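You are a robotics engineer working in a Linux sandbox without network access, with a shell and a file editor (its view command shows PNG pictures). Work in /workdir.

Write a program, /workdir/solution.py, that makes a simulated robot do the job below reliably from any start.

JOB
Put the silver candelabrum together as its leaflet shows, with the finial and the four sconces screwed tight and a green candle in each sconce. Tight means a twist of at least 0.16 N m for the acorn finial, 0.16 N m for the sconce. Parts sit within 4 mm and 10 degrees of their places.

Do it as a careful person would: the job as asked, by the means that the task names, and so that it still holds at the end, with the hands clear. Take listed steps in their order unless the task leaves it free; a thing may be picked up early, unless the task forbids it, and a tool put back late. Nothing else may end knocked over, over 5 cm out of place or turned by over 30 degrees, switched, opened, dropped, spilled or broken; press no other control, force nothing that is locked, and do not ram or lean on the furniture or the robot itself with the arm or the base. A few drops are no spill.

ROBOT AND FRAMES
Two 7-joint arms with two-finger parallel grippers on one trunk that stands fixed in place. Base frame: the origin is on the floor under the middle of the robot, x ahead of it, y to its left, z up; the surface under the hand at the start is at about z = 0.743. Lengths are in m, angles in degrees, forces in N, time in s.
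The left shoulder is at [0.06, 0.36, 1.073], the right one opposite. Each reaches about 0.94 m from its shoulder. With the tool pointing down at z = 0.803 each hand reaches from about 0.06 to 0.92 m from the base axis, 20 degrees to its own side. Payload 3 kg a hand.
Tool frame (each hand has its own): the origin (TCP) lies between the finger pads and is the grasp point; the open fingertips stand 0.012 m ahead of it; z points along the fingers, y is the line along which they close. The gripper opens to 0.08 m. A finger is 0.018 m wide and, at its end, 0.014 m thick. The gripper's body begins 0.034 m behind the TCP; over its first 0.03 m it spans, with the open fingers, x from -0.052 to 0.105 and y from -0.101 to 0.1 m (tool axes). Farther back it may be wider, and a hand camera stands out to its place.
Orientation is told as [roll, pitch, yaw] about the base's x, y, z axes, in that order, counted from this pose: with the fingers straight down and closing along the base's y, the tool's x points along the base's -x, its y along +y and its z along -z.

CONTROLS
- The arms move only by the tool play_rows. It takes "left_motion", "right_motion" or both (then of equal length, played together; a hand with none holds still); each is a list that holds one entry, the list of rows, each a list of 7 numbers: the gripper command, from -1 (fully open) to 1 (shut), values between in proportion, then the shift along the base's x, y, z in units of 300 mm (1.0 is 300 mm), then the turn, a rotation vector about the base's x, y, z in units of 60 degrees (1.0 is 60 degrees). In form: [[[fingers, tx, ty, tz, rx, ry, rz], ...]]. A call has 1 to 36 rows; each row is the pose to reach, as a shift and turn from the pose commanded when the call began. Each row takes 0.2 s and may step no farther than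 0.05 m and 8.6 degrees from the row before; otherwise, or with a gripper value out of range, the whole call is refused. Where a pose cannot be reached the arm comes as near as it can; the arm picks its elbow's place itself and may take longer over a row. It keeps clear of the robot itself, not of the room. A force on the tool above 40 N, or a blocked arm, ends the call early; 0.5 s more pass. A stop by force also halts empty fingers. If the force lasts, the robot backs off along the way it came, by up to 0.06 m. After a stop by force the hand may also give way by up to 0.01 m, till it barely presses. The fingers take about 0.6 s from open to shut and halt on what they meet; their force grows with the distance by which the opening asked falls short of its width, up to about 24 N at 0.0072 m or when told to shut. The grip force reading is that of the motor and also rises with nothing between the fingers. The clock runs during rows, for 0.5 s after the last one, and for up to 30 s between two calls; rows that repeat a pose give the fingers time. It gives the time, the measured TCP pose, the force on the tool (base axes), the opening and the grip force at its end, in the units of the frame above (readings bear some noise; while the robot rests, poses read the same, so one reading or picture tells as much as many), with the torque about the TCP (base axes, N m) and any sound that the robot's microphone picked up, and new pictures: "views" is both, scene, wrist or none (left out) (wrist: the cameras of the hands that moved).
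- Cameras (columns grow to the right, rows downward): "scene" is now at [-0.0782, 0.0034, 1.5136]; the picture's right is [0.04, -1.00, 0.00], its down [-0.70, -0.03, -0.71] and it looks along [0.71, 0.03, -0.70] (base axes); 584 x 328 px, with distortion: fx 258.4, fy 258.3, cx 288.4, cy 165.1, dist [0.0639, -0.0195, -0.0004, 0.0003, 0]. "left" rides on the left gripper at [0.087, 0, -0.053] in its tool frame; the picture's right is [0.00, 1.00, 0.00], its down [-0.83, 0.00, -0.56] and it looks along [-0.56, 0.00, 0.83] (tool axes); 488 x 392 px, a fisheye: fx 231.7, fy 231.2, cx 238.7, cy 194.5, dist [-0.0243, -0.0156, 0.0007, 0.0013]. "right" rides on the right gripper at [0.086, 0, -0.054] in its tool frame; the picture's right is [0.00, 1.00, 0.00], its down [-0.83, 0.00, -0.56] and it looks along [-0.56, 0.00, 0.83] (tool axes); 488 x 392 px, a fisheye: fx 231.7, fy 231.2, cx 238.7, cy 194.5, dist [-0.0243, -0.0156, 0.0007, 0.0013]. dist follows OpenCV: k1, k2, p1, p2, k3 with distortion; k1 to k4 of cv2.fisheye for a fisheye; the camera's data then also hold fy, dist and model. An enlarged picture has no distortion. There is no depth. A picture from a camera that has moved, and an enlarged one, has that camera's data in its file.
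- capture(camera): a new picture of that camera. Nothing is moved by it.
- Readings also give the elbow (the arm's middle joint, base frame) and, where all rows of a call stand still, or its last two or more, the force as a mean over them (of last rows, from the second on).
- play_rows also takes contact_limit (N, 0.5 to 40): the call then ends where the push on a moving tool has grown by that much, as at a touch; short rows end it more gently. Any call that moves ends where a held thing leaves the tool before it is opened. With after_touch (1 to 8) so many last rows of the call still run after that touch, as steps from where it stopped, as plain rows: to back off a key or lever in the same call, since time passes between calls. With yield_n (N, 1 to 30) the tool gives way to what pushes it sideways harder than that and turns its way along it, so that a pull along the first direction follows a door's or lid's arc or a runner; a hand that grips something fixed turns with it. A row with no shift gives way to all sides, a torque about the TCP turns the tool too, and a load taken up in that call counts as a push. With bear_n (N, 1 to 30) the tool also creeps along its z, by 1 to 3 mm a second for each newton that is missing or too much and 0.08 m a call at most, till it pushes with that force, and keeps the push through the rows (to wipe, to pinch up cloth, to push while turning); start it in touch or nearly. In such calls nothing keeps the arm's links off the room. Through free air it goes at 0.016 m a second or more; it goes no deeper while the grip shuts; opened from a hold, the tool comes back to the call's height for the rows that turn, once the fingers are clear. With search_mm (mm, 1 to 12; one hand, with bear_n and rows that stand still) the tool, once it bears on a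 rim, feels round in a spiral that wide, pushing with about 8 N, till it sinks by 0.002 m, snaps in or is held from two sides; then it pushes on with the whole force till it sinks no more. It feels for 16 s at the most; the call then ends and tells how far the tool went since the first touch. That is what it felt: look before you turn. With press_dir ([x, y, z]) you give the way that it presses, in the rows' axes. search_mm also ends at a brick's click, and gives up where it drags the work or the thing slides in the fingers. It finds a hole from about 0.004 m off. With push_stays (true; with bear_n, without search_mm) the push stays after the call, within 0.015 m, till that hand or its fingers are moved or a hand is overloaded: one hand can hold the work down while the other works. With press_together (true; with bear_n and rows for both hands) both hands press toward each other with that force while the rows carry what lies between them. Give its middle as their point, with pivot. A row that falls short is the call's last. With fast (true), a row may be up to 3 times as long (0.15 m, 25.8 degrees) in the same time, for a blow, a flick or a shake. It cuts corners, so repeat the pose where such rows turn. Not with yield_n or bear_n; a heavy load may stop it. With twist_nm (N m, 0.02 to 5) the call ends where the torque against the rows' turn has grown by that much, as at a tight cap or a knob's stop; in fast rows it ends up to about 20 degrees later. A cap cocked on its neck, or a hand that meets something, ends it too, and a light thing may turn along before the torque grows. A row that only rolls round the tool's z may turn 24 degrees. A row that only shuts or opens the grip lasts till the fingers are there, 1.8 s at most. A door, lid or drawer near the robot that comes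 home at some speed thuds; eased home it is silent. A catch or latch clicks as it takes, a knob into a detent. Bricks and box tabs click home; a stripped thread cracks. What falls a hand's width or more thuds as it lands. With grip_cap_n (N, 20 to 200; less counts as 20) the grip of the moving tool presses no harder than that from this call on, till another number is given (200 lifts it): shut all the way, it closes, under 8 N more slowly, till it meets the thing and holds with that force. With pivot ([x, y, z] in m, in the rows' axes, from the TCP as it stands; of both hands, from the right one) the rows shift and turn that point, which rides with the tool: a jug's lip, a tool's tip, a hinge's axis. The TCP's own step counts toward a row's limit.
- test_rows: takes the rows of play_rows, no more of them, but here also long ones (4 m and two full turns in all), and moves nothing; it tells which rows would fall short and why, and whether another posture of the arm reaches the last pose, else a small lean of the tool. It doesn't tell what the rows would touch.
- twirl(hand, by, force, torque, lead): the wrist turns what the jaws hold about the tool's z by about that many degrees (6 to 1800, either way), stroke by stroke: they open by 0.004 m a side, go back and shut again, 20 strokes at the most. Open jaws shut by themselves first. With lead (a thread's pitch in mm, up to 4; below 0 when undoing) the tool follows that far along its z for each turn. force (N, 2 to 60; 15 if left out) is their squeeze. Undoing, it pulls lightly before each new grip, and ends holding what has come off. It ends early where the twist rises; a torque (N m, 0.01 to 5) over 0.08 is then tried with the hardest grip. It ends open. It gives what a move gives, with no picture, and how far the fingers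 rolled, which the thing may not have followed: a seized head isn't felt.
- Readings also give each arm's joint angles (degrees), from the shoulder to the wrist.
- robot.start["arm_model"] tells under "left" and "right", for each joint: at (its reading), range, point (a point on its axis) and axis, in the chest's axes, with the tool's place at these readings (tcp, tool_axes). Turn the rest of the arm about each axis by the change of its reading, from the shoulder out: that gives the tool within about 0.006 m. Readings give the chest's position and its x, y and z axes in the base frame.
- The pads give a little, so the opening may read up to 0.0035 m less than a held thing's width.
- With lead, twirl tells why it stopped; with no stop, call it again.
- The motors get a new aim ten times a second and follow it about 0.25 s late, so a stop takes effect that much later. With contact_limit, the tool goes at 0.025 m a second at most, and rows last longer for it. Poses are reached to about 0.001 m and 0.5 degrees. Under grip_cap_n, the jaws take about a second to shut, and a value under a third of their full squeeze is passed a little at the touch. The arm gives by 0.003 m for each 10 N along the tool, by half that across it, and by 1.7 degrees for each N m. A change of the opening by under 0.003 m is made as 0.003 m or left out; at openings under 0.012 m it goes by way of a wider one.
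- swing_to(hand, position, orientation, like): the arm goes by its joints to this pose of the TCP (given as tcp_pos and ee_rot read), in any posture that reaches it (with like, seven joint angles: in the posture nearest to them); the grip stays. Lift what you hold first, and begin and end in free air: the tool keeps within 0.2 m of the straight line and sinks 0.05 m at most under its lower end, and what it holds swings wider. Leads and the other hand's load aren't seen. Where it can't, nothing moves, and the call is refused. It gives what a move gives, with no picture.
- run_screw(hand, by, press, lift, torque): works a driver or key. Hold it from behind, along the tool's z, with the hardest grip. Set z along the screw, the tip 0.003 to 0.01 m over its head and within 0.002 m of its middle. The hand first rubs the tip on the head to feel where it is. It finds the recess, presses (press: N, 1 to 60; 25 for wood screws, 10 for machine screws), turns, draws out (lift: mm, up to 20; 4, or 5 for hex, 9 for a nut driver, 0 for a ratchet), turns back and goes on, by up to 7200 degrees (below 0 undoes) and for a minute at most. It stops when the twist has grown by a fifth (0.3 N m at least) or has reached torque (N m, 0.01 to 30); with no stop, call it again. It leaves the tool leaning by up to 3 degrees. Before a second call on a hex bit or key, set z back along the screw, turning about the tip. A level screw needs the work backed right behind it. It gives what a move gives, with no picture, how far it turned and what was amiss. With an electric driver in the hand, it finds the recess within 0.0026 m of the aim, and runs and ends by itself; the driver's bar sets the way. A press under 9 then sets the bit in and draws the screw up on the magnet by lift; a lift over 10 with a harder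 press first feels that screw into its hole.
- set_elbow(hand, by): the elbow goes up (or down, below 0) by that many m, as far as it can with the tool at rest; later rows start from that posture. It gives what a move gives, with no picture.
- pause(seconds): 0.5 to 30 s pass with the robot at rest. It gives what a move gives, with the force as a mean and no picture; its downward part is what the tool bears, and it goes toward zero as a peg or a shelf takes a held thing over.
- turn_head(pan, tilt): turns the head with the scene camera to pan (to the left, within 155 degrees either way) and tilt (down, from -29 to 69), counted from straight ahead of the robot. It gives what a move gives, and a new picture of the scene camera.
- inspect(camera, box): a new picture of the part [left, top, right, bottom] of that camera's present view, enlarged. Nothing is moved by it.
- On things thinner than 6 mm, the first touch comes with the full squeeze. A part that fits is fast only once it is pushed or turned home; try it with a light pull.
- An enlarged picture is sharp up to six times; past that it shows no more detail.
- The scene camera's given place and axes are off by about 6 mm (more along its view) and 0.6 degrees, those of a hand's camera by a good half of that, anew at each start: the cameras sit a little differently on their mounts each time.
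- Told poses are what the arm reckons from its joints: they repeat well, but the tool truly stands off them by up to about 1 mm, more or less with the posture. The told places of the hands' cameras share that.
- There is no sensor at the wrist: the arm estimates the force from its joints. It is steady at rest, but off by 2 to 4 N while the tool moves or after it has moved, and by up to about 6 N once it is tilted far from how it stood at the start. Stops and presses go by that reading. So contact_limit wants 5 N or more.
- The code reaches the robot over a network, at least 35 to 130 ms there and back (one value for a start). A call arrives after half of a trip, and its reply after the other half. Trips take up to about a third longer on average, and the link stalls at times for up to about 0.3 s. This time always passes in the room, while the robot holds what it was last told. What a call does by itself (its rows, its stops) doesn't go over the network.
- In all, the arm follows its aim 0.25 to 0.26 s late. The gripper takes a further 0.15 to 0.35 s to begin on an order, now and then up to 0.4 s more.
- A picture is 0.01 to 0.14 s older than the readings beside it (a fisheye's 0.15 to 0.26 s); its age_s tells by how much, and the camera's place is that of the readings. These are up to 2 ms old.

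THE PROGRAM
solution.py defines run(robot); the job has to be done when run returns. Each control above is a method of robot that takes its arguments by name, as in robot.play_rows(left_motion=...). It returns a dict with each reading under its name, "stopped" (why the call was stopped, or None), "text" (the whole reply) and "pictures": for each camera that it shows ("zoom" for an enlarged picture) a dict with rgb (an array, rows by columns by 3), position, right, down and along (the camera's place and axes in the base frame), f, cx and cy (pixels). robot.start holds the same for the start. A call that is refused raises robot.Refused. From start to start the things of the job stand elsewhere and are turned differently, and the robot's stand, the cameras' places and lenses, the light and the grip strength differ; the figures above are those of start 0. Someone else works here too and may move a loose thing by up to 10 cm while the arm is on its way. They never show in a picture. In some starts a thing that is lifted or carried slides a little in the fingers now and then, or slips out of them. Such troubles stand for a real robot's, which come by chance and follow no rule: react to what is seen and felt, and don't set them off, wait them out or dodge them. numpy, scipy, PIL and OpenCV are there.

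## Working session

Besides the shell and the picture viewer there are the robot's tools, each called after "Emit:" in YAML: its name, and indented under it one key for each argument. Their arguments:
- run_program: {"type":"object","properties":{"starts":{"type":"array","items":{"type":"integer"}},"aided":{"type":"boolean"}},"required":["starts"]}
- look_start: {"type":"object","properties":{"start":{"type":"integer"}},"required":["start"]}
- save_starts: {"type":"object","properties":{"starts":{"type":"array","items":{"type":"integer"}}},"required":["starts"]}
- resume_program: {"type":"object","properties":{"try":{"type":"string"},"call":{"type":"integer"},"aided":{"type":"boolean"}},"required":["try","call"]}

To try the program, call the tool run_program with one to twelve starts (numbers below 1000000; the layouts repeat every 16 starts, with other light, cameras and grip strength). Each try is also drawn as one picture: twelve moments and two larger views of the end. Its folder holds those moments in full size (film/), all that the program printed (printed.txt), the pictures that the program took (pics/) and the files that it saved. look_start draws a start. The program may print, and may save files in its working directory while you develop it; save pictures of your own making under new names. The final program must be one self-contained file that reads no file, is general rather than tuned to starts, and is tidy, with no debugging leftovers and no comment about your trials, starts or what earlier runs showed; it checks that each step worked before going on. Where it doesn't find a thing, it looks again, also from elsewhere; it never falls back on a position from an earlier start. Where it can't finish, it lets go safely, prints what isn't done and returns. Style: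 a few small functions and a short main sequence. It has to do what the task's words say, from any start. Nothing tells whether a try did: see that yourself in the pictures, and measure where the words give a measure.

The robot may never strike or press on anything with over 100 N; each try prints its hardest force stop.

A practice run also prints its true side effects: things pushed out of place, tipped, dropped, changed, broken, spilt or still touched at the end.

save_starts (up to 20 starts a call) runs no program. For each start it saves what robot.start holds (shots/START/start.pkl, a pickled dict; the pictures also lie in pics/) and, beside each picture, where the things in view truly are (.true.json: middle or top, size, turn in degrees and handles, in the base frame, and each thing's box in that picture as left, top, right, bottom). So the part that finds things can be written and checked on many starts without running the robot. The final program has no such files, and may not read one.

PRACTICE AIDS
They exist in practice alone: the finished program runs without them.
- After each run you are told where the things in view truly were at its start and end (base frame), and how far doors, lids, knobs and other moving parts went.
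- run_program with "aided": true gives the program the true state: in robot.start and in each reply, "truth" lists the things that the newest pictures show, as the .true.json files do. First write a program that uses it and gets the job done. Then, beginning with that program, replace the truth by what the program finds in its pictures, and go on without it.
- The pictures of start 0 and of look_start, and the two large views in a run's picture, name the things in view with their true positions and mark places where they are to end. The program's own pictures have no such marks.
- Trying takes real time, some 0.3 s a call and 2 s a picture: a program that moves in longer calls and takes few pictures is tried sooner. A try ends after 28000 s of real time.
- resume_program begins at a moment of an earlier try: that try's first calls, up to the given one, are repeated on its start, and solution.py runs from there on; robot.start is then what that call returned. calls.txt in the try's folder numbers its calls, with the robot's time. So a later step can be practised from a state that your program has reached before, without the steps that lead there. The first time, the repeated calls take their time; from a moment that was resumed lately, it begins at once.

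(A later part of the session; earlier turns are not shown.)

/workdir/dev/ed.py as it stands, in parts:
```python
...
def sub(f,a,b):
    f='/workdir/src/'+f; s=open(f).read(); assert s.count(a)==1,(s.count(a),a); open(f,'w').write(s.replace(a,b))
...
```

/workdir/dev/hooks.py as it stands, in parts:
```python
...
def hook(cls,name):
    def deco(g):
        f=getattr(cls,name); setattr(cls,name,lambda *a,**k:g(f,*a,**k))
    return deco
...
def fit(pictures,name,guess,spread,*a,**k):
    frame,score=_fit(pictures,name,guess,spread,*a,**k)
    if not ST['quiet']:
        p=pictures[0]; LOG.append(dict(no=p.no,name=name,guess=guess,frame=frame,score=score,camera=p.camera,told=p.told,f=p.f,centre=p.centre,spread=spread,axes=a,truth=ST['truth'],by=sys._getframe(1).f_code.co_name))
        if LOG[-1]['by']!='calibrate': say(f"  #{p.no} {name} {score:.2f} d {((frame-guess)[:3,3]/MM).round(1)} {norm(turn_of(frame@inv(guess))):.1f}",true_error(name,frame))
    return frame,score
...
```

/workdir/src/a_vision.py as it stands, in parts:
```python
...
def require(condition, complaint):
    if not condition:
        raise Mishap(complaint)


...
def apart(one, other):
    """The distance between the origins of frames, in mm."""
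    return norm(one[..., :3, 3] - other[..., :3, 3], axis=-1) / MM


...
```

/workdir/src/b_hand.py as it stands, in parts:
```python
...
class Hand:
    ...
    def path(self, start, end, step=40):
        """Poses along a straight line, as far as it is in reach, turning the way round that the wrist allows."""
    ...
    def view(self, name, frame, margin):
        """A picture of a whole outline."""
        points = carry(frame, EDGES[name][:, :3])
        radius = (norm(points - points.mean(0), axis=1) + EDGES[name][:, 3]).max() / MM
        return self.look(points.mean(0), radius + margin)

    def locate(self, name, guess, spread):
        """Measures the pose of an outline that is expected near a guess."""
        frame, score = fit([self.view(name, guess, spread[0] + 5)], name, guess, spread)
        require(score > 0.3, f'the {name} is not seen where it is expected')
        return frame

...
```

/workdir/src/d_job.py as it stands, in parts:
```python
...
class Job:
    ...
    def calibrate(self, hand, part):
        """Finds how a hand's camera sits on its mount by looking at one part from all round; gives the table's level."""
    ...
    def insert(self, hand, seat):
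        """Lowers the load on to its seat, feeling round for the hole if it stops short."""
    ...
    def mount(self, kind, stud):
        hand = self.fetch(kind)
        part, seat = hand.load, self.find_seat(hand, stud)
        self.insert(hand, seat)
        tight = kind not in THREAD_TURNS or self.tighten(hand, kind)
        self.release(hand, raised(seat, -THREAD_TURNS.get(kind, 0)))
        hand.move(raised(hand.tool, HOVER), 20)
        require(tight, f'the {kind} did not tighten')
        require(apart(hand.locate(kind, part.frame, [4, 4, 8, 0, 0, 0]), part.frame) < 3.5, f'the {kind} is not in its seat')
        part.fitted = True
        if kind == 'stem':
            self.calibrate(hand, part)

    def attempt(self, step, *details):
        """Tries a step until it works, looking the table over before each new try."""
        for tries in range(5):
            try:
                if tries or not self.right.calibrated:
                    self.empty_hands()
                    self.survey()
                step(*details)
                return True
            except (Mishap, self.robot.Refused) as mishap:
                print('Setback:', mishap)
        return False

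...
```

```bash
cd /workdir && cat dev/hooks.py dev/show.py dev/ed.py dev/vis.py build.sh; ls runs dev; ls runs/014_start1
```

```text
# ================================================================ development hooks
import pickle, time, sys
np.set_printoptions(suppress=True, linewidth=200)
LOG=[]; ST=dict(n=0,t=0,truth=None,pic=0,quiet=0)
def say(*a): print(f"[{ST['n']} {ST['t']:.0f}s]",*a,file=TRACE,flush=True)
class Spy:
    def __init__(s,robot): s.r=robot; s.start=robot.start; s.Refused=robot.Refused
    def __getattr__(s,name):
        f=getattr(s.r,name)
        def call(**k):
            ST['n']+=1; r=f(**k); ST['t']=r.get('time_s',ST['t'])
            if 'time_s' in r and 'left_tcp_pos' in r: ST['last']=r
            if name=='inspect': ST['truth']=r.get('truth'); ST['pic']+=1; r['pictures']['zoom']['no']=ST['pic']
            if name=='twirl': say('  twirl',r.get('fingers rolled'),r['right_moment'],r['right_ft_force'],r['right_tcp_pos'])
            if 'search_mm' in k: say('  SEARCH',[l for l in r['text'].split('\n') if not l.startswith(('left','right','chest','head','time'))])
            if r.get('stopped') and 'torque asked' not in r['stopped']: say('  STOP',name,r['stopped'][-60:],r['left_ft_force'],r['right_ft_force'])
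            if r.get('heard'): say('  HEARD',r['heard'])
            return r
        return call
def hook(cls,name):
    def deco(g):
        f=getattr(cls,name); setattr(cls,name,lambda *a,**k:g(f,*a,**k))
    return deco
@hook(Picture,'__init__')
def _(f,s,shot,*a): f(s,shot,*a); s.no=shot.get('no')
def true_error(name,frame):
    kind={'collar':'foot','rod':'foot','hub':'branch'}.get(name,name.split()[-1])
    T=[t for t in ST['truth'] or [] if t['name'].split()[-1]==kind]
    if not T: return ''
    c=carry(frame,UP[None]*MM*{'foot':70.5,'stem':35,'branch':22,'finial':19,'pan':5,'sconce':19,'candle':50}[kind])[0]
    t=min(T,key=lambda t:norm(t['centre']-c))
    return f"err {((c-t['centre'])/MM).round(1)} tilt {t['tilt']}"
_fit=fit
def fit(pictures,name,guess,spread,*a,**k):
    frame,score=_fit(pictures,name,guess,spread,*a,**k)
    if not ST['quiet']:
        p=pictures[0]; LOG.append(dict(no=p.no,name=name,guess=guess,frame=frame,score=score,camera=p.camera,told=p.told,f=p.f,centre=p.centre,spread=spread,axes=a,truth=ST['truth'],by=sys._getframe(1).f_code.co_name))
        if LOG[-1]['by']!='calibrate': say(f"  #{p.no} {name} {score:.2f} d {((frame-guess)[:3,3]/MM).round(1)} {norm(turn_of(frame@inv(guess))):.1f}",true_error(name,frame))
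    return frame,score
_solve=solve_mount
def solve_mount(*a):
    r=_solve(*a); say('  mount',(r[0][:3,3]/MM).round(1),turn_of(r[0]).round(2),r[1].round(4),round(r[2],2)); return r
@hook(Table,'search')
def _(f,*a):
    ST['quiet']=1
    try: return f(*a)
    finally: ST['quiet']=0
@hook(Table,'chart')
def _(f,s,P):
    f(s,P); LOG.append(dict(name='chart',pics=[dict(no=p.no,camera=p.camera,told=p.told,f=p.f,centre=p.centre) for p in P],level=s.level,bare=s.bare,heights=s.heights,axes=s.axes,parts=[(p.kind,p.frame) for p in s.parts]))
@hook(Job,'survey')
def _(f,s):
    f(s); z=[t['foot_top_z'][0] for t in s.robot.start.get('truth',[]) if 'foot' in t['name']]
    say('SURVEY',round(s.table.level,4),z,len(s.table.parts),' '.join(f"{p.kind[:2]}{p.frame[:2,3].round(3)}" for p in s.table.parts if not p.fitted))
@hook(Job,'approach')
def _(f,s,part,*a):
    h,t=f(s,part,*a); say(f"PICK {h.side} {part.kind} {t[:3,3].round(3)} y{wrap(yaw_of(t)-bearing(t[:3,3]-h.shoulder)):.0f} t{np.degrees(np.arccos(min(1,-t[2,2]))):.0f}"); return h,t
@hook(Job,'find_spot')
def _(f,*a): r=f(*a); say('SPOT',r[:3,3].round(3)); return r
@hook(Job,'insert')
def _(f,s,hand,seat):
    try: f(s,hand,seat)
    finally: say('INSERT',hand.load.kind,(((hand.tool@hand.hold)-seat)[:3,3]/MM).round(1),ST['last']['right_ft_force'],'w',round(hand.width,1))
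@hook(Hand,'move')
def _(f,s,target,*a,**k):
    r=f(s,target,*a,**k)
    if not r: say('  SHORT',s.side,target[:3,3].round(3),((s.tool-target)[:3,3]/MM).round(1),turn_of(inv(target)@s.tool).round(1),ST['last'][s.side+'_joint angles'])
    return r
@hook(Mishap,'__init__')
def _(f,s,*a): f(s,*a); say('MISHAP',*a)
_run=run
def run(robot):
    global TRACE
    TRACE=open('trace.txt','w')
    try: _run(Spy(robot))
    finally: pickle.dump(LOG,open('log.pkl','wb'))
from vis import *
def picture(run,l):
    f=sorted(glob.glob(f'runs/{run}/pics/*_zoom.png'),key=lambda f:int(f.split('/')[-1].split('_')[0]))[l['no']-1]
    c=l['camera']; return V.Picture(dict(rgb=cv2.imread(f)[...,::-1],position=c[:3,3],right=c[:3,0],down=c[:3,1],along=c[:3,2],f=l['f'],cx=l['centre'][0],cy=l['centre'][1]))
def log(run): return pickle.load(open(f'runs/{run}/log.pkl','rb'))
if __name__=='__main__':
    ims=[];tags=[]
    for a in sys.argv[1:]:
        run,nos=a.split(':'); L=log(run)
        for n in eval('['+nos+']'):
            c=[l for l in L if l.get('no')==n]
            if c: l=c[-1]; ims.append(draw(picture(run,l),l['name'],l['frame'])); tags.append(f"{n} {l['name']} {l['score']:.2f}")
            else: ims.append(rgb(picture(run,dict(L[0],no=n)))); tags.append(n)
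    sheet(ims,'tmp/a.png',min(4,len(ims)),tags,.8)
import re
def sub(f,a,b):
    f='/workdir/src/'+f; s=open(f).read(); assert s.count(a)==1,(s.count(a),a); open(f,'w').write(s.replace(a,b))
def method(f,name,new):
    """replace a def (method or function) by new text"""
    f='/workdir/src/'+f; s=open(f).read()
    m=re.search(r'^( *)def '+name+r'\(.*\n(?:(?:\1 .*)?\n)*',s,re.M); assert m,name
    body=m.group(0); tail=body[len(body.rstrip('\n')):]
    open(f,'w').write(s[:m.start()]+(new.strip('\n')+tail if new else '')+s[m.end():])
import sys,pickle,time,glob,types; sys.path[:0]=['dev']
import numpy as np, cv2
from sheet import sheet
np.set_printoptions(suppress=True,linewidth=160)
V=types.ModuleType('V'); exec(compile(''.join(open(f).read() for f in sorted(glob.glob('src/*.py'))),'all','exec'),V.__dict__)
pose=V.pose
def rgb(pic): return np.ascontiguousarray((np.exp(pic.logs)-7.5).astype(np.uint8))
def draw(pic,kind,frame,im=None,col=(0,255,255)):
    im=rgb(pic) if im is None else im
    got=[]; old=cv2.remap
    def spy(a,at,*r,**k): got.append(at); return old(a,at,*r,**k)
    cv2.remap=spy
    try: pic.match(kind,frame[None],np.zeros((*im.shape[:2],2),np.float32))
    finally: cv2.remap=old
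    for u,v in got[0][0]:
        if abs(u)+abs(v)<1e4: cv2.circle(im,(int(u*16),int(v*16)),14,col,-1,cv2.LINE_AA,4)
    return im
def load(run):
    L=pickle.load(open(f'runs/{run}/log.pkl','rb')); T={}
    for l in L:
        for t in l.get('truth') or []: T[t['name'].split()[-1],tuple(t['centre'])]=t
    T=[(k,np.array([*c[:2],t['foot_top_z'][0]+(.003 if k=='branch' else 0)])) for (k,c),t in T.items()]
    return L,T
def aimed(pic,T,kind,h=0.):
    def off(p):
        s=V.carry(V.inv(pic.camera),p[None]+[0,0,h])[0]; return np.hypot(*(pic.centre+pic.f*s[:2]/s[2]-244))
    return min([p for k,p in T if k==kind],key=off)
def calib(L,T):
    P=[V.Picture(l['pic']) for l in L if l['tag']=='cal']; p=aimed(P[0],T,'pan')
    F=[V.fit([q],'pan',pose(p+[.004,-.004,.005]),[18,18,18,0,0,0]) for q in P]
    fix,pt,err=V.solve_mount(P,np.array([f[:3,3]+[0,0,.008] for f,s in F]))
    print('cal',np.round([s for f,s in F],2),(fix[:3,3]*1e3).round(1),V.turn_of(fix).round(2),((pt-p)*1e3-[0,0,8]).round(1),round(err,2))
    return fix,pt[2]-.008
#!/bin/sh
cd /workdir; cat src/*.py "$@" > solution.py; python3 -c "import solution"; rm -rf __pycache__; date
dev:
e1.py
e2.py
e3.py
e4.py
e5.py
e6.py
ed.py
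fake.py
hooks.py
hooks0.py
lay.py
lib0.py
lib1.py
meas.py
meas2.py
meas3.py
sheet.py
show.py
t1.py
t2.py
t3.py
t4.py
vis.py

runs:
002_start1
003_start1
004_start1
005_start1
006_start1
007_start1
008_start1
009_start1
010_start0
010_start15
010_start6
011_start0
012_start14
012_start15
012_start2
012_start5
012_start6
013_start1
014_start1
014_start6
calls.txt
film
film.png
log.pkl
pics
printed.txt
solution.py
trace.txt
```

```bash
cd /workdir && cat runs/014_start1/trace.txt | cut -c1-260; echo; cat runs/014_start6/trace.txt | cut -c1-260
```

```text
[16 25s]   SHORT right [0.592 0.058 0.91 ] [-7.9 -5.8  0. ] [-0.   0.  -0.3] [32.6, 65.4, 14.7, 37.8, -11.4, 112.8, 3.5]
[25 35s]   mount [-1.1  5.2 -2.6] [ 0.23 -0.21  0.56] [0.5639 0.0341 0.75  ] 0.53
[25 35s] SURVEY 0.742 [0.741] 16 fo[0.702 0.117] st[0.602 0.219] pa[0.564 0.035] pa[ 0.68 -0.01] pa[ 0.765 -0.006] pa[0.849 0.081] sc[ 0.697 -0.087] sc[ 0.752 -0.083] sc[ 0.6   -0.107] sc[ 0.866 -0.087] br[0.774 0.284] ca[ 0.833 -0.16 ] ca[ 0.715 -0.173] ca[ 0
[29 63s]   #13 foot 0.75 d [ 0.1 -0.1  0. ] 0.0 err [-0.1 -1.   1.5] tilt 0
[29 63s] PICK right foot [0.702 0.117 0.855] y1 t0
[35 74s] SPOT [ 0.645 -0.423  0.742]
[36 76s]   SHORT right [0.702 0.117 0.992] [-4.1 -3.   0.9] [-0. -0. -0.] [32.4, 60.5, 11.7, 36.0, -10.4, 83.8, 1.7]
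[41 88s]   #14 foot 0.65 d [ 0.1 -0.2 -1. ] 0.4 err [-0.5 -0.6  0.2] tilt 0
[41 88s]   #14 foot 0.65 d [ 0.2 -0.2 -1.3] 0.6 err [-0.8 -0.7 -0.1] tilt 0
[46 98s]   #15 foot 0.59 d [-0.1  0.3  0. ] 0.0 err [-0.2 -0.8  1.5] tilt 0
[51 109s]   #16 stem 0.77 d [ 0.3 -0.1  0. ] 0.0 err [ 0.8 -1.7  1. ] tilt 0
[51 109s] PICK right stem [0.603 0.219 0.788] y178 t35
[61 130s]   #17 rod 0.76 d [ 0.4 -0.5  0. ] 0.4 err [ 0.2 -1.4  1.5] tilt 0
[62 130s]   #18 stem 0.59 d [ 0.6 -0.3  0. ] 1.0 err [-0.  -1.6  1.4] tilt 0
[62 130s]   #18 stem 0.45 d [-7.2  0.9 -1.2] 5.8 err [-3.7 -1.1 -0. ] tilt 0
[67 147s] INSERT stem [-0.2 -0.   0.2] [-2.8, 0.5, 5.0] w 37.6
[70 151s]   #19 stem 0.26 d [ 0.5 -0.3 -8. ] 0.0 err [ 0.7 -1.7 -7. ] tilt 0
[70 151s] MISHAP the stem is not seen where it is expected
[79 161s]   #20 foot 0.10 d [10.4 14.   0. ] 0.0 err [10.5 12.6  1.5] tilt 0
[79 161s] SURVEY 0.742 [0.741] 16 st[ 0.892 -0.453] pa[0.564 0.034] pa[ 0.68 -0.01] pa[ 0.765 -0.007] pa[0.849 0.08 ] sc[ 0.697 -0.087] sc[ 0.752 -0.083] sc[ 0.6   -0.107] sc[ 0.866 -0.087] br[0.774 0.284] ca[ 0.833 -0.161] ca[ 0.715 -0.173] ca[ 0.655 -0.179] 
[83 185s]   #24 stem 0.13 d [ 5.1 -4.7  0. ] 0.0 err [252.5 -35.3 -29. ] tilt 0
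[83 185s] MISHAP the stem is not seen where it is expected
[92 198s]   #25 foot 0.54 d [-10.  -13.1   0. ] 0.0 err [ 0.5 -0.5  1.5] tilt 0
[92 198s] SURVEY 0.742 [0.741] 16 st[ 0.879 -0.566] pa[0.564 0.034] pa[ 0.68 -0.01] pa[ 0.765 -0.007] pa[0.849 0.081] sc[ 0.697 -0.087] sc[ 0.752 -0.083] sc[ 0.6   -0.107] sc[ 0.866 -0.087] br[0.774 0.283] ca[ 0.834 -0.161] ca[ 0.772 -0.167] ca[ 0.714 -0.173] 
[97 224s]   #29 stem 0.12 d [12.  10.9  0. ] 0.0 err [ 246.  -133.3  -29. ] tilt 0
[97 224s] MISHAP the stem is not seen where it is expected
[107 238s]   #30 foot 0.14 d [11.7 11.7  0. ] 0.0 err [12.2 11.2  1.5] tilt 0
[107 238s] SURVEY 0.742 [0.741] 16 st[ 0.881 -0.56 ] pa[0.564 0.034] pa[ 0.68 -0.01] pa[ 0.765 -0.007] pa[0.849 0.081] sc[ 0.697 -0.087] sc[ 0.752 -0.082] sc[ 0.866 -0.087] sc[ 0.6   -0.107] br[0.774 0.285] ca[ 0.833 -0.16 ] ca[ 0.655 -0.179] ca[ 0.715 -0.172]
[112 263s]   #34 stem 0.20 d [7.9 1.2 0. ] 0.0 err [ 244.1 -137.   -29. ] tilt 0
[112 263s] MISHAP the stem is not seen where it is expected
[121 276s]   #35 foot 0.14 d [-9.7  3.4  0. ] 0.0 err [ 2.5 14.6  1.5] tilt 0
[121 276s] SURVEY 0.742 [0.741] 15 pa[0.564 0.034] pa[ 0.68  -0.011] pa[ 0.765 -0.007] pa[0.849 0.08 ] sc[ 0.697 -0.087] sc[ 0.751 -0.083] sc[ 0.6   -0.107] sc[ 0.866 -0.087] br[0.774 0.283] ca[ 0.833 -0.161] ca[ 0.714 -0.173] ca[ 0.772 -0.166] ca[ 0.655 -0.17
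[121 276s] MISHAP no stem is found

[25 38s]   mount [1.9 4.7 2.1] [-0.18  0.11 -0.21] [ 0.4847 -0.628   0.7384] 0.62
[25 38s] SURVEY 0.7304 [0.73] 16 fo[ 0.541 -0.497] st[ 0.632 -0.359] pa[ 0.385 -0.524] pa[ 0.434 -0.578] pa[ 0.593 -0.639] pa[ 0.484 -0.628] sc[ 0.364 -0.603] sc[ 0.33  -0.474] sc[ 0.453 -0.69 ] sc[ 0.514 -0.785] br[ 0.749 -0.431] ca[ 0.406 -0.758] ca[ 0.368 -
[28 63s]   #13 foot 0.72 d [ 0.4 -0.3  0. ] 0.0 err [ 0.2  0.  -0.1] tilt 0
[28 63s] PICK right foot [ 0.541 -0.497  0.843] y1 t0
[34 75s] SPOT [ 0.038 -0.902  0.73 ]
[40 90s]   #14 foot 0.45 d [-0.   0.2 -1. ] 0.9 err [-0.1 -1.6  0.2] tilt 0
[40 90s]   #14 foot 0.51 d [ 0.  -0.2 -2.6] 0.7 err [-0.4  0.1 -1.4] tilt 0
[44 100s]   SHORT right [ 0.037 -0.903  0.931] [ 0.9  0.2 -2.9] [-0.1  0.  -0. ] [-134.6, 14.5, 42.6, 127.5, -14.5, 42.9, -3.3]
[45 100s]   #15 foot 0.60 d [-0.8  1.1  0. ] 0.0 err [-0.2  0.  -0.1] tilt 0
[50 110s]   #16 stem 0.84 d [0.6 0.  0. ] 0.0 err [-0.5  0.8  0.4] tilt 0
[50 110s] PICK right stem [ 0.632 -0.359  0.776] y15 t35
[60 132s]   #17 rod 0.77 d [ 0. -0.  0.] 15.0 err [-0.1  0.  -0.1] tilt 0
[61 132s]   #18 stem 0.49 d [-0.  -1.1  0.3] 1.0 err [-0.  -0.   0.5] tilt 0
[61 132s]   #18 stem 0.42 d [ 0.6  6.2 -0.5] 5.1 err [ 0.4  3.6 -0.5] tilt 0
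[66 150s] INSERT stem [-0.2 -0.1 -0.2] [1.8, 3.1, 1.7] w 35.9
[69 154s]   #19 stem 0.22 d [-0.6 -0.8 -8. ] 0.0 err [-0.7 -0.8 -7.6] tilt 0
[69 154s] MISHAP the stem is not seen where it is expected
[78 165s]   #20 foot 0.12 d [  8.2 -11.1   0. ] 0.0 err [  8.1 -11.1  -0.1] tilt 0
[78 165s] SURVEY 0.7304 [0.73] 16 st[ 0.1  -1.03] pa[ 0.385 -0.524] pa[ 0.433 -0.578] pa[ 0.484 -0.628] pa[ 0.593 -0.639] sc[ 0.453 -0.689] sc[ 0.365 -0.602] sc[ 0.33  -0.474] sc[ 0.513 -0.785] br[ 0.749 -0.431] ca[ 0.407 -0.758] ca[ 0.37 -0.71] ca[ 0.295 -0.6
[83 192s]   #24 stem 0.12 d [ 3.  -4.1  0. ] 0.0 err [  65.8 -133.   -29.6] tilt 0
[83 192s] MISHAP the stem is not seen where it is expected
[92 203s]   #25 foot 0.20 d [4.9 6.2 0. ] 0.0 err [13.  -4.8 -0.1] tilt 0
[92 203s] SURVEY 0.7304 [0.73] 16 st[ 0.715 -0.41 ] pa[ 0.385 -0.525] pa[ 0.433 -0.578] pa[ 0.484 -0.628] pa[ 0.592 -0.639] sc[ 0.33  -0.475] sc[ 0.364 -0.603] sc[ 0.453 -0.69 ] sc[ 0.513 -0.786] br[ 0.749 -0.431] ca[ 0.405 -0.758] ca[ 0.331 -0.664] ca[ 0.294 
[96 225s]   #29 stem 0.09 d [  5.4 -12.    0. ] 0.0 err [683.2 478.7 -29.6] tilt 0
[96 225s] MISHAP the stem is not seen where it is expected
[105 238s]   #30 foot 0.15 d [-0.4 -2.7  0. ] 0.0 err [12.6 -7.5 -0.1] tilt 0
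[105 238s] SURVEY 0.7304 [0.73] 16 st[ 0.131 -0.998] pa[ 0.385 -0.525] pa[ 0.433 -0.578] pa[ 0.484 -0.628] pa[ 0.593 -0.639] sc[ 0.364 -0.602] sc[ 0.33  -0.474] sc[ 0.452 -0.689] sc[ 0.513 -0.785] br[ 0.749 -0.431] ca[ 0.406 -0.757] ca[ 0.368 -0.71 ] ca[ 0.331
[110 266s]   #34 stem 0.10 d [-3.1 -1.7  0. ] 0.0 err [ 91.3 -99.1 -29.6] tilt 0
[110 266s] MISHAP the stem is not seen where it is expected
[119 276s]   #35 foot 0.11 d [-3.8 -2.6  0. ] 0.0 err [  8.8 -10.2  -0.1] tilt 0
[119 276s] SURVEY 0.7304 [0.73] 16 st[ 0.099 -1.029] pa[ 0.385 -0.524] pa[ 0.434 -0.577] pa[ 0.484 -0.627] pa[ 0.593 -0.639] sc[ 0.453 -0.689] sc[ 0.365 -0.602] sc[ 0.33  -0.474] sc[ 0.513 -0.785] br[ 0.749 -0.431] ca[ 0.407 -0.758] ca[ 0.369 -0.71 ] ca[ 0.295
[123 302s]   STOP play_rows ose now lies on the row's line, as far along as the tool got [-0.2, 1.3, 1.2] [1.1, 4.7, 0.9]
[124 302s]   #39 stem 0.13 d [ 3.6 -4.9  0. ] 0.0 err [  66.  -133.   -29.6] tilt 0
[124 302s] MISHAP the stem is not seen where it is expected
```

View /workdir/start0/pics/000_scene.png

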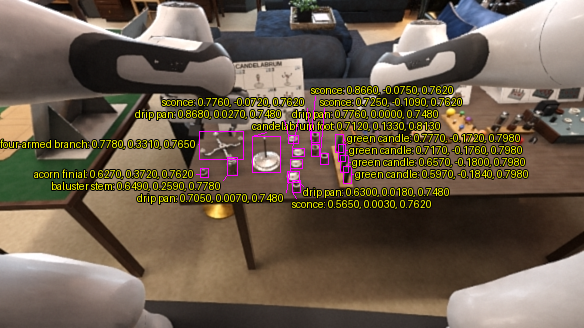

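```bash
cd /workdir && python3 dev/show.py 014_start1:16,17,18,19 014_start6:16,17,18,19
```

```text
(no output)
```

View /workdir/tmp/a.png

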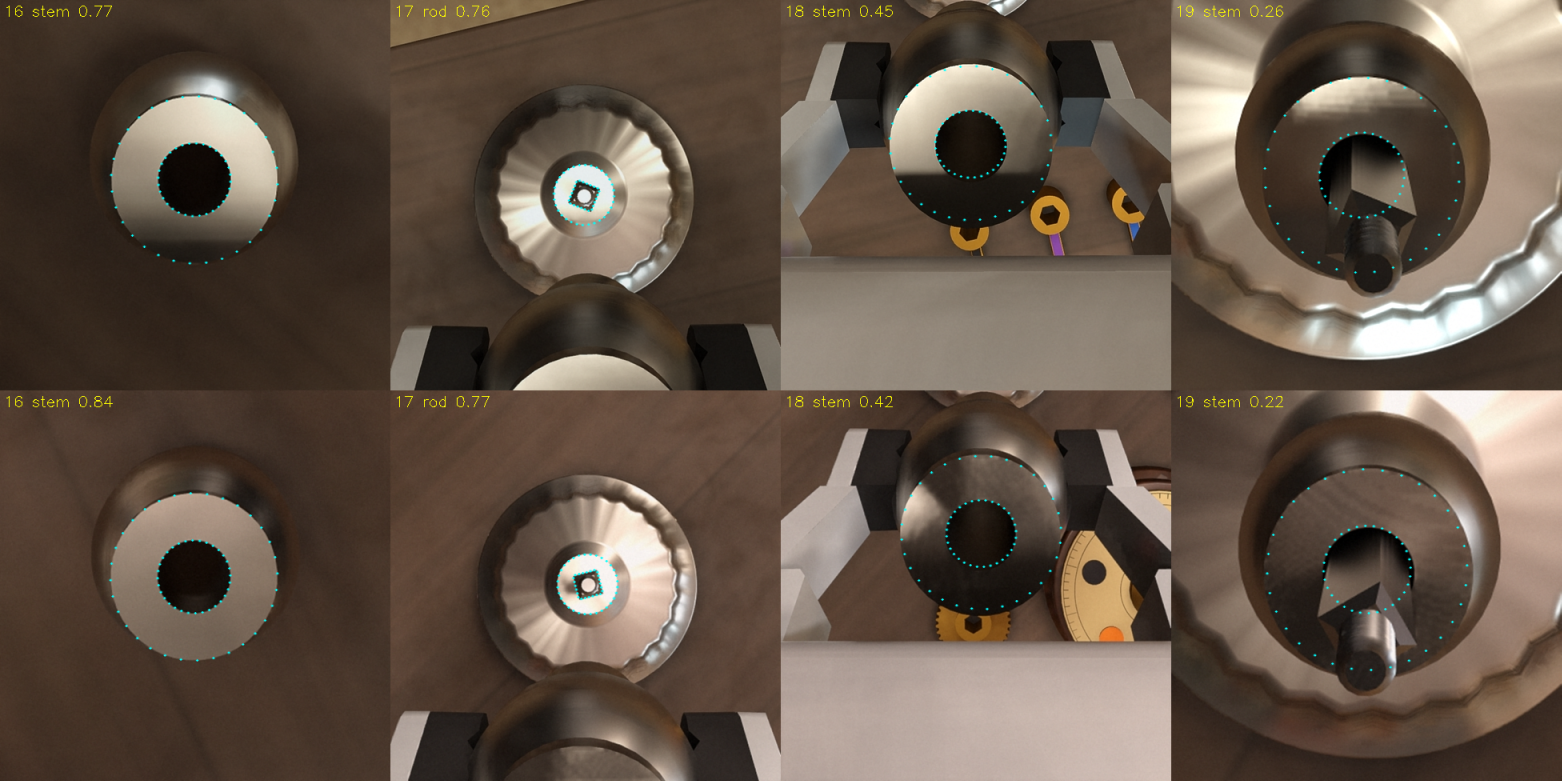

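```bash
cd /workdir && cat > tmp/e.py <<'EOF'
import sys; sys.path.insert(0,'dev')
from ed import *
sub('d_job.py','''        require(apart(hand.locate(kind, part.frame, [4, 4, 8, 0, 0, 0]), part.frame) < 3.5, f'the {kind} is not in its seat')
        part.fitted = True
        if kind == 'stem':
            self.calibrate(hand, part)
''','''        part.fitted = True
''')
sub('d_job.py','for tries in range(5):','for tries in range(2):')
EOF
python3 tmp/e.py
cat >> dev/hooks.py <<'EOF'
@hook(Job,'mount')
def _(f,s,kind,stud):
    f(s,kind,stud)
    part=min([p for p in s.table.parts if p.kind==kind and p.fitted],key=lambda p:apart(p.frame,s.right.tool))
    fit([s.right.view(kind,part.frame,12)],kind,part.frame,[3,3,8,0,0,0])
EOF
./build.sh dev/hooks.py
```

```text
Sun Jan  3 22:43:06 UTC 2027
```

Emit:
run_program:
  starts: [1,0]
  aided: true

```text
start 1: the program ran to its end; ended at 729 s after 278 calls; force stops 0; side effects: none; picture: runs/015_start1/film.png
truly, at the start (base frame, m): candelabrum foot middle [0.702, 0.118, 0.811], turned -90.0 degrees; baluster stem middle [0.602, 0.221, 0.776], turned -75.0 degrees; four-armed branch middle [0.775, 0.286, 0.763], turned -91.0 degrees; drip pan middle [0.564, 0.035, 0.746], turned -100.0 degrees; green candle middle [0.655, -0.178, 0.796], turned -84.0 degrees; drip pan middle [0.68, -0.009, 0.746], turned -95.0 degrees; green candle middle [0.715, -0.172, 0.796], turned -84.0 degrees; drip pan middle [0.765, -0.005, 0.746], turned -76.0 degrees; green candle middle [0.775, -0.166, 0.796], turned -84.0 degrees; drip pan middle [0.849, 0.082, 0.746], turned -122.0 degrees; green candle middle [0.834, -0.16, 0.796], turned -84.0 degrees; acorn finial middle [0.572, 0.322, 0.76],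 turned -93.0 degrees; sconce middle [0.6, -0.106, 0.76], turned -77.0 degrees; sconce middle [0.697, -0.086, 0.76], turned -96.0 degrees; sconce middle [0.752, -0.081, 0.76], turned -48.0 degrees; sconce middle [0.867, -0.085, 0.76], turned -76.0 degrees
truly, at the end (base frame, m): candelabrum foot middle [0.649, -0.438, 0.811], turned -142.0 degrees; baluster stem middle [0.648, -0.438, 0.806], turned 54.0 degrees; four-armed branch middle [0.649, -0.438, 0.863], turned 128.0 degrees; drip pan middle [0.733, -0.449, 0.882], turned -145.0 degrees; green candle middle [0.655, -0.178, 0.796], turned -84.0 degrees; drip pan middle [0.639, -0.523, 0.882], turned 161.0 degrees; green candle middle [0.715, -0.172, 0.796], turned -84.0 degrees; drip pan middle [0.565, -0.428, 0.882], turned -165.0 degrees; green candle middle [0.775, -0.166, 0.796], turned -84.0 degrees; drip pan middle [0.849, 0.082, 0.746], turned -122.0 degrees; green candle middle [0.834, -0.16, 0.796], turned -84.0 degrees; acorn finial middle [0.649, -0.438, 0.89], turned -168.0 degrees; sconce middle [0.6, -0.106, 0.76], turned -77.0 degrees; sconce middle [0.697, -0.086, 0.76], turned -96.0 degrees; sconce middle [0.752, -0.081, 0.76], turned -48.0 degrees; sconce middle [0.867, -0.085, 0.76], turned -76.0 degrees
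Setback: the foot is not seen where it is expected
Setback: the hand met something over the pan
Setback: the hand met something over the pan
Not fitted: pan, sconce, sconce, sconce, sconce, candle, candle, candle, candle

start 0: the program ran to its end; ended at 206 s after 92 calls; force stops 0; side effects: none; picture: runs/015_start0/film.png
truly, at the start (base frame, m): candelabrum foot middle [0.712, 0.133, 0.813], turned -82.0 degrees; baluster stem middle [0.649, 0.259, 0.778], turned -79.0 degrees; four-armed branch middle [0.778, 0.331, 0.765], turned -103.0 degrees; drip pan middle [0.63, 0.018, 0.748], turned -75.0 degrees; green candle middle [0.597, -0.184, 0.798], turned -86.0 degrees; drip pan middle [0.705, 0.007, 0.748], turned -101.0 degrees; green candle middle [0.657, -0.18, 0.798], turned -86.0 degrees; drip pan middle [0.776, 0.0, 0.748], turned -82.0 degrees; green candle middle [0.717, -0.176, 0.798], turned -86.0 degrees; drip pan middle [0.868, 0.027, 0.748], turned -94.0 degrees; green candle middle [0.777, -0.172, 0.798], turned -86.0 degrees; acorn finial middle [0.627, 0.372, 0.762], turned -104.0 degrees; sconce middle [0.565, 0.003, 0.762], turned -106.0 degrees; sconce middle [0.725, -0.109, 0.762], turned -74.0 degrees; sconce middle [0.776, -0.072, 0.762], turned -53.0 degrees; sconce middle [0.866, -0.075, 0.762], turned -72.0 degrees
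truly, at the end (base frame, m): candelabrum foot middle [0.64, -0.352, 0.813], turned -117.0 degrees; baluster stem middle [0.639, -0.352, 0.808], turned 72.0 degrees; four-armed branch middle [0.778, 0.331, 0.765], turned -103.0 degrees; drip pan middle [0.63, 0.018, 0.748], turned -75.0 degrees; green candle middle [0.597, -0.184, 0.798], turned -86.0 degrees; drip pan middle [0.705, 0.007, 0.748], turned -101.0 degrees; green candle middle [0.657, -0.18, 0.798], turned -86.0 degrees; drip pan middle [0.776, 0.0, 0.748], turned -82.0 degrees; green candle middle [0.717, -0.176, 0.798], turned -86.0 degrees; drip pan middle [0.868, 0.027, 0.748], turned -94.0 degrees; green candle middle [0.777, -0.172, 0.798], turned -86.0 degrees; acorn finial middle [0.627, 0.372, 0.762], turned -104.0 degrees; sconce middle [0.565, 0.003, 0.762], turned -106.0 degrees; sconce middle [0.725, -0.109, 0.762], turned -74.0 degrees; sconce middle [0.776, -0.072, 0.762], turned -53.0 degrees; sconce middle [0.866, -0.075, 0.762], turned -72.0 degrees
Setback: the sconce is not seen where it is expected
Setback: the sconce is not seen where it is expected
Not fitted: branch, finial, pan, pan, pan, pan, sconce, sconce, sconce, sconce, candle, candle, candle, candle
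```

```bash
cd /workdir && cat runs/015_start1/trace.txt | cut -c1-200; echo; tail -n +10 runs/015_start0/trace.txt | cut -c1-200
```

```text
[16 25s]   SHORT right [0.592 0.058 0.91 ] [-7.8 -5.6  0. ] [-0.3 -0.4 -0.1] [32.1, 64.2, 15.0, 39.9, -11.3, 111.5, 4.0]
[25 35s]   mount [-0.9  4.9 -2.6] [ 0.18 -0.27  0.59] [0.5639 0.0341 0.7498] 0.24
[25 35s] SURVEY 0.7418 [0.741] 16 fo[0.702 0.117] st[0.603 0.22 ] pa[0.564 0.034] pa[ 0.68 -0.01] pa[ 0.766 -0.007] pa[0.85  0.081] sc[ 0.697 -0.087] sc[ 0.752 -0.083] sc[ 0.867 -0.087] sc[ 0.6   -0.1
[29 63s]   #13 foot 0.05 d [-5.2 -7.8  0. ] 0.0 err [54.8 -8.9  1.3] tilt 0
[29 63s] MISHAP the foot is not seen where it is expected
[37 74s] SURVEY 0.7418 [0.741] 16 fo[0.642 0.117] st[0.603 0.219] pa[0.564 0.034] pa[ 0.68  -0.011] pa[ 0.766 -0.007] pa[0.85 0.08] sc[ 0.697 -0.087] sc[ 0.752 -0.083] sc[ 0.6   -0.107] sc[ 0.867 -0.0
[39 96s]   #18 foot 0.70 d [-0.4  0.4  0. ] 0.0 err [-0.3 -0.9  1.3] tilt 0
[39 96s] PICK right foot [0.642 0.117 0.855] y-2 t0
[45 107s] SPOT [ 0.649 -0.438  0.742]
[51 122s]   #19 foot 0.55 d [-0.2 -0.2 -1. ] 0.9 err [-1.3  0.3  0. ] tilt 0
[51 122s]   #19 foot 0.55 d [-0.  -0.2 -1.5] 1.2 err [-1.6  0.4 -0.5] tilt 0
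[56 130s]   #20 foot 0.59 d [-0.6 -0.5  0. ] 0.0 err [-1.  -0.6  1.3] tilt 0
[61 142s]   #21 stem 0.79 d [0.4 0.8 0. ] 0.0 err [ 1.  -1.4  0.8] tilt 0
[61 142s] PICK right stem [0.603 0.22  0.788] y178 t35
[71 162s]   #22 rod 0.74 d [ 0.4 -0.8  0. ] 3.3 err [-0.6 -1.4  1.3] tilt 0
[72 162s]   #23 stem 0.55 d [ 0.9 -0.6  0.9] 1.0 err [ 0.8 -1.4  1.8] tilt 0
[72 162s]   #23 stem 0.51 d [-5.9  0.5  1.3] 4.5 err [-2.8 -0.8  2.2] tilt 0
[77 180s] INSERT stem [-0.4  0.7 -0.1] [-3.1, 4.8, 4.3] w 37.3
[80 184s]   #24 stem 0.35 d [ 0.1 -0.1 -4.2] 0.0 err [ 0.5 -1.5 -3.4] tilt 0
[99 212s]   mount [-4.3 -4.  -5.2] [ 0.04 -0.23 -0.08] [0.5634 0.0344 0.7496] 0.45
[103 220s]   #33 branch 0.70 d [-0.7  2.2  0. ] 0.1 err [-1.  -0.2  0.8] tilt 0
[103 220s] PICK left branch [0.774 0.286 0.77 ] y5 t0
[109 231s] SPOT [0.616 0.14  0.742]
[111 235s]   #34 hub 0.36 d [-0.9  1.6 -0.2] 1.0 err [-0.7  0.5  0.2] tilt 0
[111 235s]   #34 hub 0.49 d [-3.7  2.9  1.2] 2.0 err [-3.2  1.7  1.6] tilt 0
[121 257s]   #35 branch 0.75 d [ 2.8 -3.7  0. ] 0.1 err [ 0.  -1.6  0.8] tilt 0
[121 257s] PICK right branch [0.619 0.136 0.77 ] y22 t0
[131 278s]   #36 stem 0.77 d [-1.1  0.3  0. ] 0.0 err [-0.7 -1.1  0.8] tilt 0
[132 278s]   #37 hub 0.21 d [-0.6  0.  -1. ] 0.7 err [-0.6 -0.9  2. ] tilt 0
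[132 278s]   #37 hub 0.46 d [-1.4  0.9 -2.6] 3.0 err [-0.9 -0.7  0.4] tilt 0
[136 288s] INSERT branch [-0.1  0.5 -0.1] [-0.7, 4.3, 0.3] w 28.8
[139 292s]   #38 branch 0.55 d [ 1.1 -0.2 -1.1] 0.0 err [-0.6 -1.2 -0.2] tilt 0
[144 306s]   #39 finial 0.63 d [-0.8 -0.   0. ] 0.0 err [ 0.7 -1.8  0.8] tilt 0
[144 306s] PICK right finial [0.573 0.32  0.758] y180 t28
[150 317s] SPOT [0.547 0.203 0.742]
[152 319s]   #40 finial 0.34 d [ 0.5  0.3 -0.2] 0.1 err [ 0.8 -1.1  1.1] tilt 0
[152 319s]   #40 finial 0.45 d [  0.4   0.3 -11.5] 12.0 err [ -2.1  -3.9 -10.6] tilt 0
[162 339s]   #41 finial 0.61 d [-1.6  0.4  0. ] 0.0 err [ 0.8 -0.6  0.8] tilt 0
[162 339s] PICK right finial [0.546 0.203 0.755] y-4 t0
[172 359s]   #42 hub 0.75 d [ 0.5 -0.   0. ] 0.0 err [-1.2 -1.1  0.8] tilt 0
[173 359s]   #43 finial 0.25 d [ 0.4  0.  -1. ] 1.0 err [ 1.2 -1.1  0.1] tilt 0
[173 359s]   #43 finial 0.27 d [ 4.9 -0.4 -8.4] 11.9 err [ 9.2 -1.9 -7.7] tilt 0
[177 366s] INSERT finial [0.6 0.7 0. ] [0.2, 4.2, 4.2] w 24.4
[178 433s]   twirl 1030.0 [-0.05, -0.1, -0.01] [-0.5, 0.9, 0.9] [0.6487, -0.4386, 0.8891]
[179 499s]   twirl 900.0 [0.06, -0.09, 0.04] [-0.9, 0.7, 0.5] [0.6486, -0.4381, 0.8865]
[180 545s]   twirl 249.0 [-0.15, -0.03, -0.03] [-0.2, 1.5, 0.5] [0.6487, -0.4386, 0.8859]
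[183 548s]   #44 finial 0.27 d [ 2.7  0.5 -5.2] 0.0 err [ 1.5 -0.6 -4.3] tilt 0
[187 557s]   #45 pan 0.86 d [0.3 0.  0. ] 0.0 err [-0.3 -0.5  0.6] tilt 0
[187 557s] PICK right pan [0.564 0.034 0.755] y-1 t0
[197 577s]   #46 stud 0.86 d [-0.1 -0.6  0. ] 0.0 
[198 577s]   #47 pan 0.53 d [-0.6 -0.3  0.3] 0.4 err [-1.  -1.1  0.7] tilt 0
[198 577s]   #47 pan 0.52 d [-0.6 -0.3  0.3] 0.3 err [-1.  -1.1  0.7] tilt 0
[202 585s] INSERT pan [ 0.4  0.4 -0.2] [-0.8, 1.1, 4.2] w 46.0
[205 588s]   #48 pan 0.67 d [ 0.2  0.1 -0.1] 0.0 err [-0.6 -0.7  0.7] tilt 0
[209 597s]   #49 pan 0.86 d [-0.3  0.1  0. ] 0.0 err [ 0.1 -1.6  0.8] tilt 0
[209 597s] PICK right pan [ 0.68  -0.011  0.755] y61 t0
[219 617s]   #50 stud 0.86 d [-0.5  0.5  0. ] 0.0 
[220 617s]   #51 pan 0.56 d [ 0.7 -0.2 -0.9] 0.4 err [-0.7 -1.1  0.3] tilt 0
[220 617s]   #51 pan 0.50 d [ 2.2 -0.3 -1.9] 1.4 err [ 0.7 -1.2 -0.8] tilt 0
[224 625s]   STOP play_rows ose now lies on the row's line, as far along as the tool got [0.2, -0.7, 0.5] [-0.3, 1.0, 1.8]
[224 625s] INSERT pan [ 0.4 -0.   0.1] [-0.3, 1.0, 1.8] w 46.9
[227 628s]   #52 pan 0.69 d [ 0.6 -0.5 -0.4] 0.0 err [-1.3 -0.5  0.5] tilt 0
[231 637s]   #53 pan 0.85 d [-0.6  0.3  0. ] 0.0 err [-0.  -1.8  0.8] tilt 0
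[231 637s] PICK right pan [ 0.765 -0.007  0.755] y56 t0
[240 655s]   #54 stud 0.84 d [0.5 0.5 0. ] 0.0 
[241 655s]   #55 pan 0.56 d [ 0.8 -0.1 -1. ] 0.4 err [ 0.2 -0.5  0. ] tilt 0
[241 655s]   #55 pan 0.55 d [ 2.  -0.2 -1.8] 1.5 err [ 1.3 -0.5 -0.8] tilt 0
[245 664s] INSERT pan [-0.   0.4  0.1] [-0.8, 0.8, 3.2] w 46.4
[248 667s]   #56 pan 0.67 d [-0.1 -0.  -0.7] 0.0 err [-1.2 -0.5  0.1] tilt 0
[251 675s]   SHORT left [0.85  0.08  0.912] [-4.8  5.2  2.4] [ 0.7 -0.6 -2.4] [163.9, -87.7, -91.7, 60.0, -97.5, 73.2, -147.2]
[252 676s]   SHORT left [0.85  0.08  0.914] [-4.1  4.3  0.4] [ 0.7 -0.3 -1.9] [163.8, -89.3, -89.4, 60.2, -100.1, 74.0, -147.6]
[253 677s]   SHORT left [0.85  0.08  0.843] [-3.8  4.3 57.8] [ 0.7 -0.3 -2. ] [163.8, -90.1, -90.2, 60.1, -100.5, 73.0, -147.4]
[254 677s]   #57 pan 0.83 d [-1.3  1.   0. ] 0.0 err [-0.7 -1.   0.8] tilt 0
[254 677s] PICK left pan [0.848 0.081 0.758] y-176 t20
[255 678s]   SHORT left [0.848 0.081 0.9  ] [-1.3  3.8  0.1] [ 0.5 -0.3 -1.5] [164.0, -90.2, -90.1, 59.6, -100.3, 72.9, -148.2]
[256 680s]   SHORT left [0.848 0.081 0.764] [ -1.7   3.9 111.9] [ 0.5  0.1 -1. ] [163.7, -92.2, -91.0, 60.1, -102.0, 70.8, -148.2]
[256 680s] MISHAP the hand met something over the pan
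[267 697s]   #58 foot 0.08 d [  46.6 -110.     0. ] 0.0 err [  45.4 -111.1    1.3] tilt 0
[267 697s] SURVEY 0.7418 [0.741] 16 pa[0.849 0.082] sc[ 0.697 -0.087] sc[ 0.752 -0.083] sc[ 0.6   -0.107] sc[ 0.866 -0.087] ca[ 0.833 -0.161] ca[ 0.773 -0.167] ca[ 0.714 -0.173] ca[ 0.655 -0.179]
[270 716s]   SHORT left [0.849 0.082 0.912] [-4.   2.8  0.9] [ 0.1 -0.3 -1.6] [163.5, -86.5, -94.0, 60.4, -94.9, 71.1, -147.8]
[271 717s]   SHORT left [0.849 0.082 0.913] [-2.9  3.3  0. ] [ 0.  -0.2 -1.8] [163.7, -87.7, -92.1, 60.0, -96.8, 72.0, -148.0]
[272 719s]   SHORT left [0.849 0.082 0.843] [-2.2  4.2 55. ] [ 0.3 -0.1 -1.2] [163.7, -90.7, -89.9, 60.0, -100.8, 72.5, -148.4]
[273 719s]   #62 pan 0.83 d [-1.  -0.7  0. ] 0.0 err [-0.7 -1.1  0.8] tilt 0
[273 719s] PICK left pan [0.848 0.081 0.758] y-175 t20
[274 720s]   SHORT left [0.848 0.081 0.898] [-1.2  3.6  0.4] [ 0.2  0.  -0.8] [163.8, -90.7, -89.9, 59.9, -100.7, 72.4, -149.0]
[275 721s]   SHORT left [0.848 0.081 0.764] [ -0.8   5.1 113.8] [ 0.2 -0.1 -0.8] [163.9, -94.3, -87.3, 59.6, -105.0, 72.8, -149.3]
[275 721s] MISHAP the hand met something over the pan

[48 100s]   #16 stem 0.73 d [-0.1  0.7  0. ] 0.0 err [-0.3  0.5  0.1] tilt 0
[48 100s] PICK right stem [0.649 0.26  0.789] y179 t35
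[58 120s]   #17 rod 0.76 d [-0.2 -1.   0. ] 9.8 err [-0.1  0.1  0.6] tilt 0
[59 120s]   #18 stem 0.52 d [1.1 0.1 0.4] 1.0 err [-0.   0.2  1.1] tilt 0
[59 120s]   #18 stem 0.46 d [14.8  0.4 -1.2] 11.0 err [ 7.7  0.3 -1.1] tilt 0
[64 138s] INSERT stem [ 0.4  0.2 -0.1] [-1.8, 0.6, 5.0] w 37.4
[67 141s]   #19 stem 0.31 d [ 0.3  0.1 -5.5] 0.0 err [ 1.2  0.2 -5.5] tilt 0
[74 154s] MISHAP the sconce is not seen where it is expected
[84 170s]   #22 foot 0.60 d [ 0.4 -0.   0. ] 0.0 err [0.3 0.1 0.6] tilt 0
[84 170s] SURVEY 0.7431 [0.743] 16 pa[0.63  0.018] pa[0.704 0.007] pa[ 0.775 -0.001] pa[0.868 0.027] sc[ 0.724 -0.109] sc[ 0.775 -0.072] sc[0.564 0.003] sc[ 0.865 -0.075] br[0.777 0.33 ] ca[ 0.775 -0.
[90 199s] MISHAP the sconce is not seen where it is expected
```

```bash
cd /workdir && python3 dev/show.py 015_start0:20,21,26 015_start1:34,37,40,43,44,47,36,42,46; head -c 900 runs/015_start1/calls.txt; sed -n 249,253p runs/015_start1/calls.txt | cut -c1-300
```

```text
1 2.6 s play_rows
2 5.1 s play_rows
3 5.2 s inspect
4 7.7 s play_rows
5 7.8 s inspect
6 9.9 s play_rows
7 10.1 s inspect
8 12.1 s play_rows
9 12.1 s inspect
10 17.7 s play_rows
11 17.8 s inspect
12 20.1 s play_rows
13 20.1 s inspect
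14 22.6 s play_rows
15 22.6 s inspect
16 24.7 s play_rows
17 24.8 s inspect
18 28.2 s play_rows
19 28.3 s inspect
20 30.5 s play_rows
21 30.6 s inspect
22 33.0 s play_rows
23 33.1 s inspect
24 35.2 s play_rows
25 35.2 s inspect
26 56.8 s play_rows
27 61.4 s play_rows
28 63.0 s play_rows
29 63.0 s inspect
30 67.5 s play_rows
31 67.6 s inspect
32 70.0 s play_rows
33 70.0 s inspect
34 72.2 s play_rows
35 72.2 s inspect
36 74.2 s play_rows
37 74.2 s inspect
38 95.9 s play_rows
39 95.9 s inspect
40 97.1 s play_rows
41 101.3 s play_rows
42 102.5 s play_rows
43 104.0 s play_rows
44 105.1 s play_rows
45 106.9 s play_rows
46 109.1 s play_rows
47 113.6 s play_rows
48 1249 668.7 s play_rows
250 673.5 s play_rows
251 675.2 s play_rows
252 676.0 s play_rows
253 677.4 s play_rows
```

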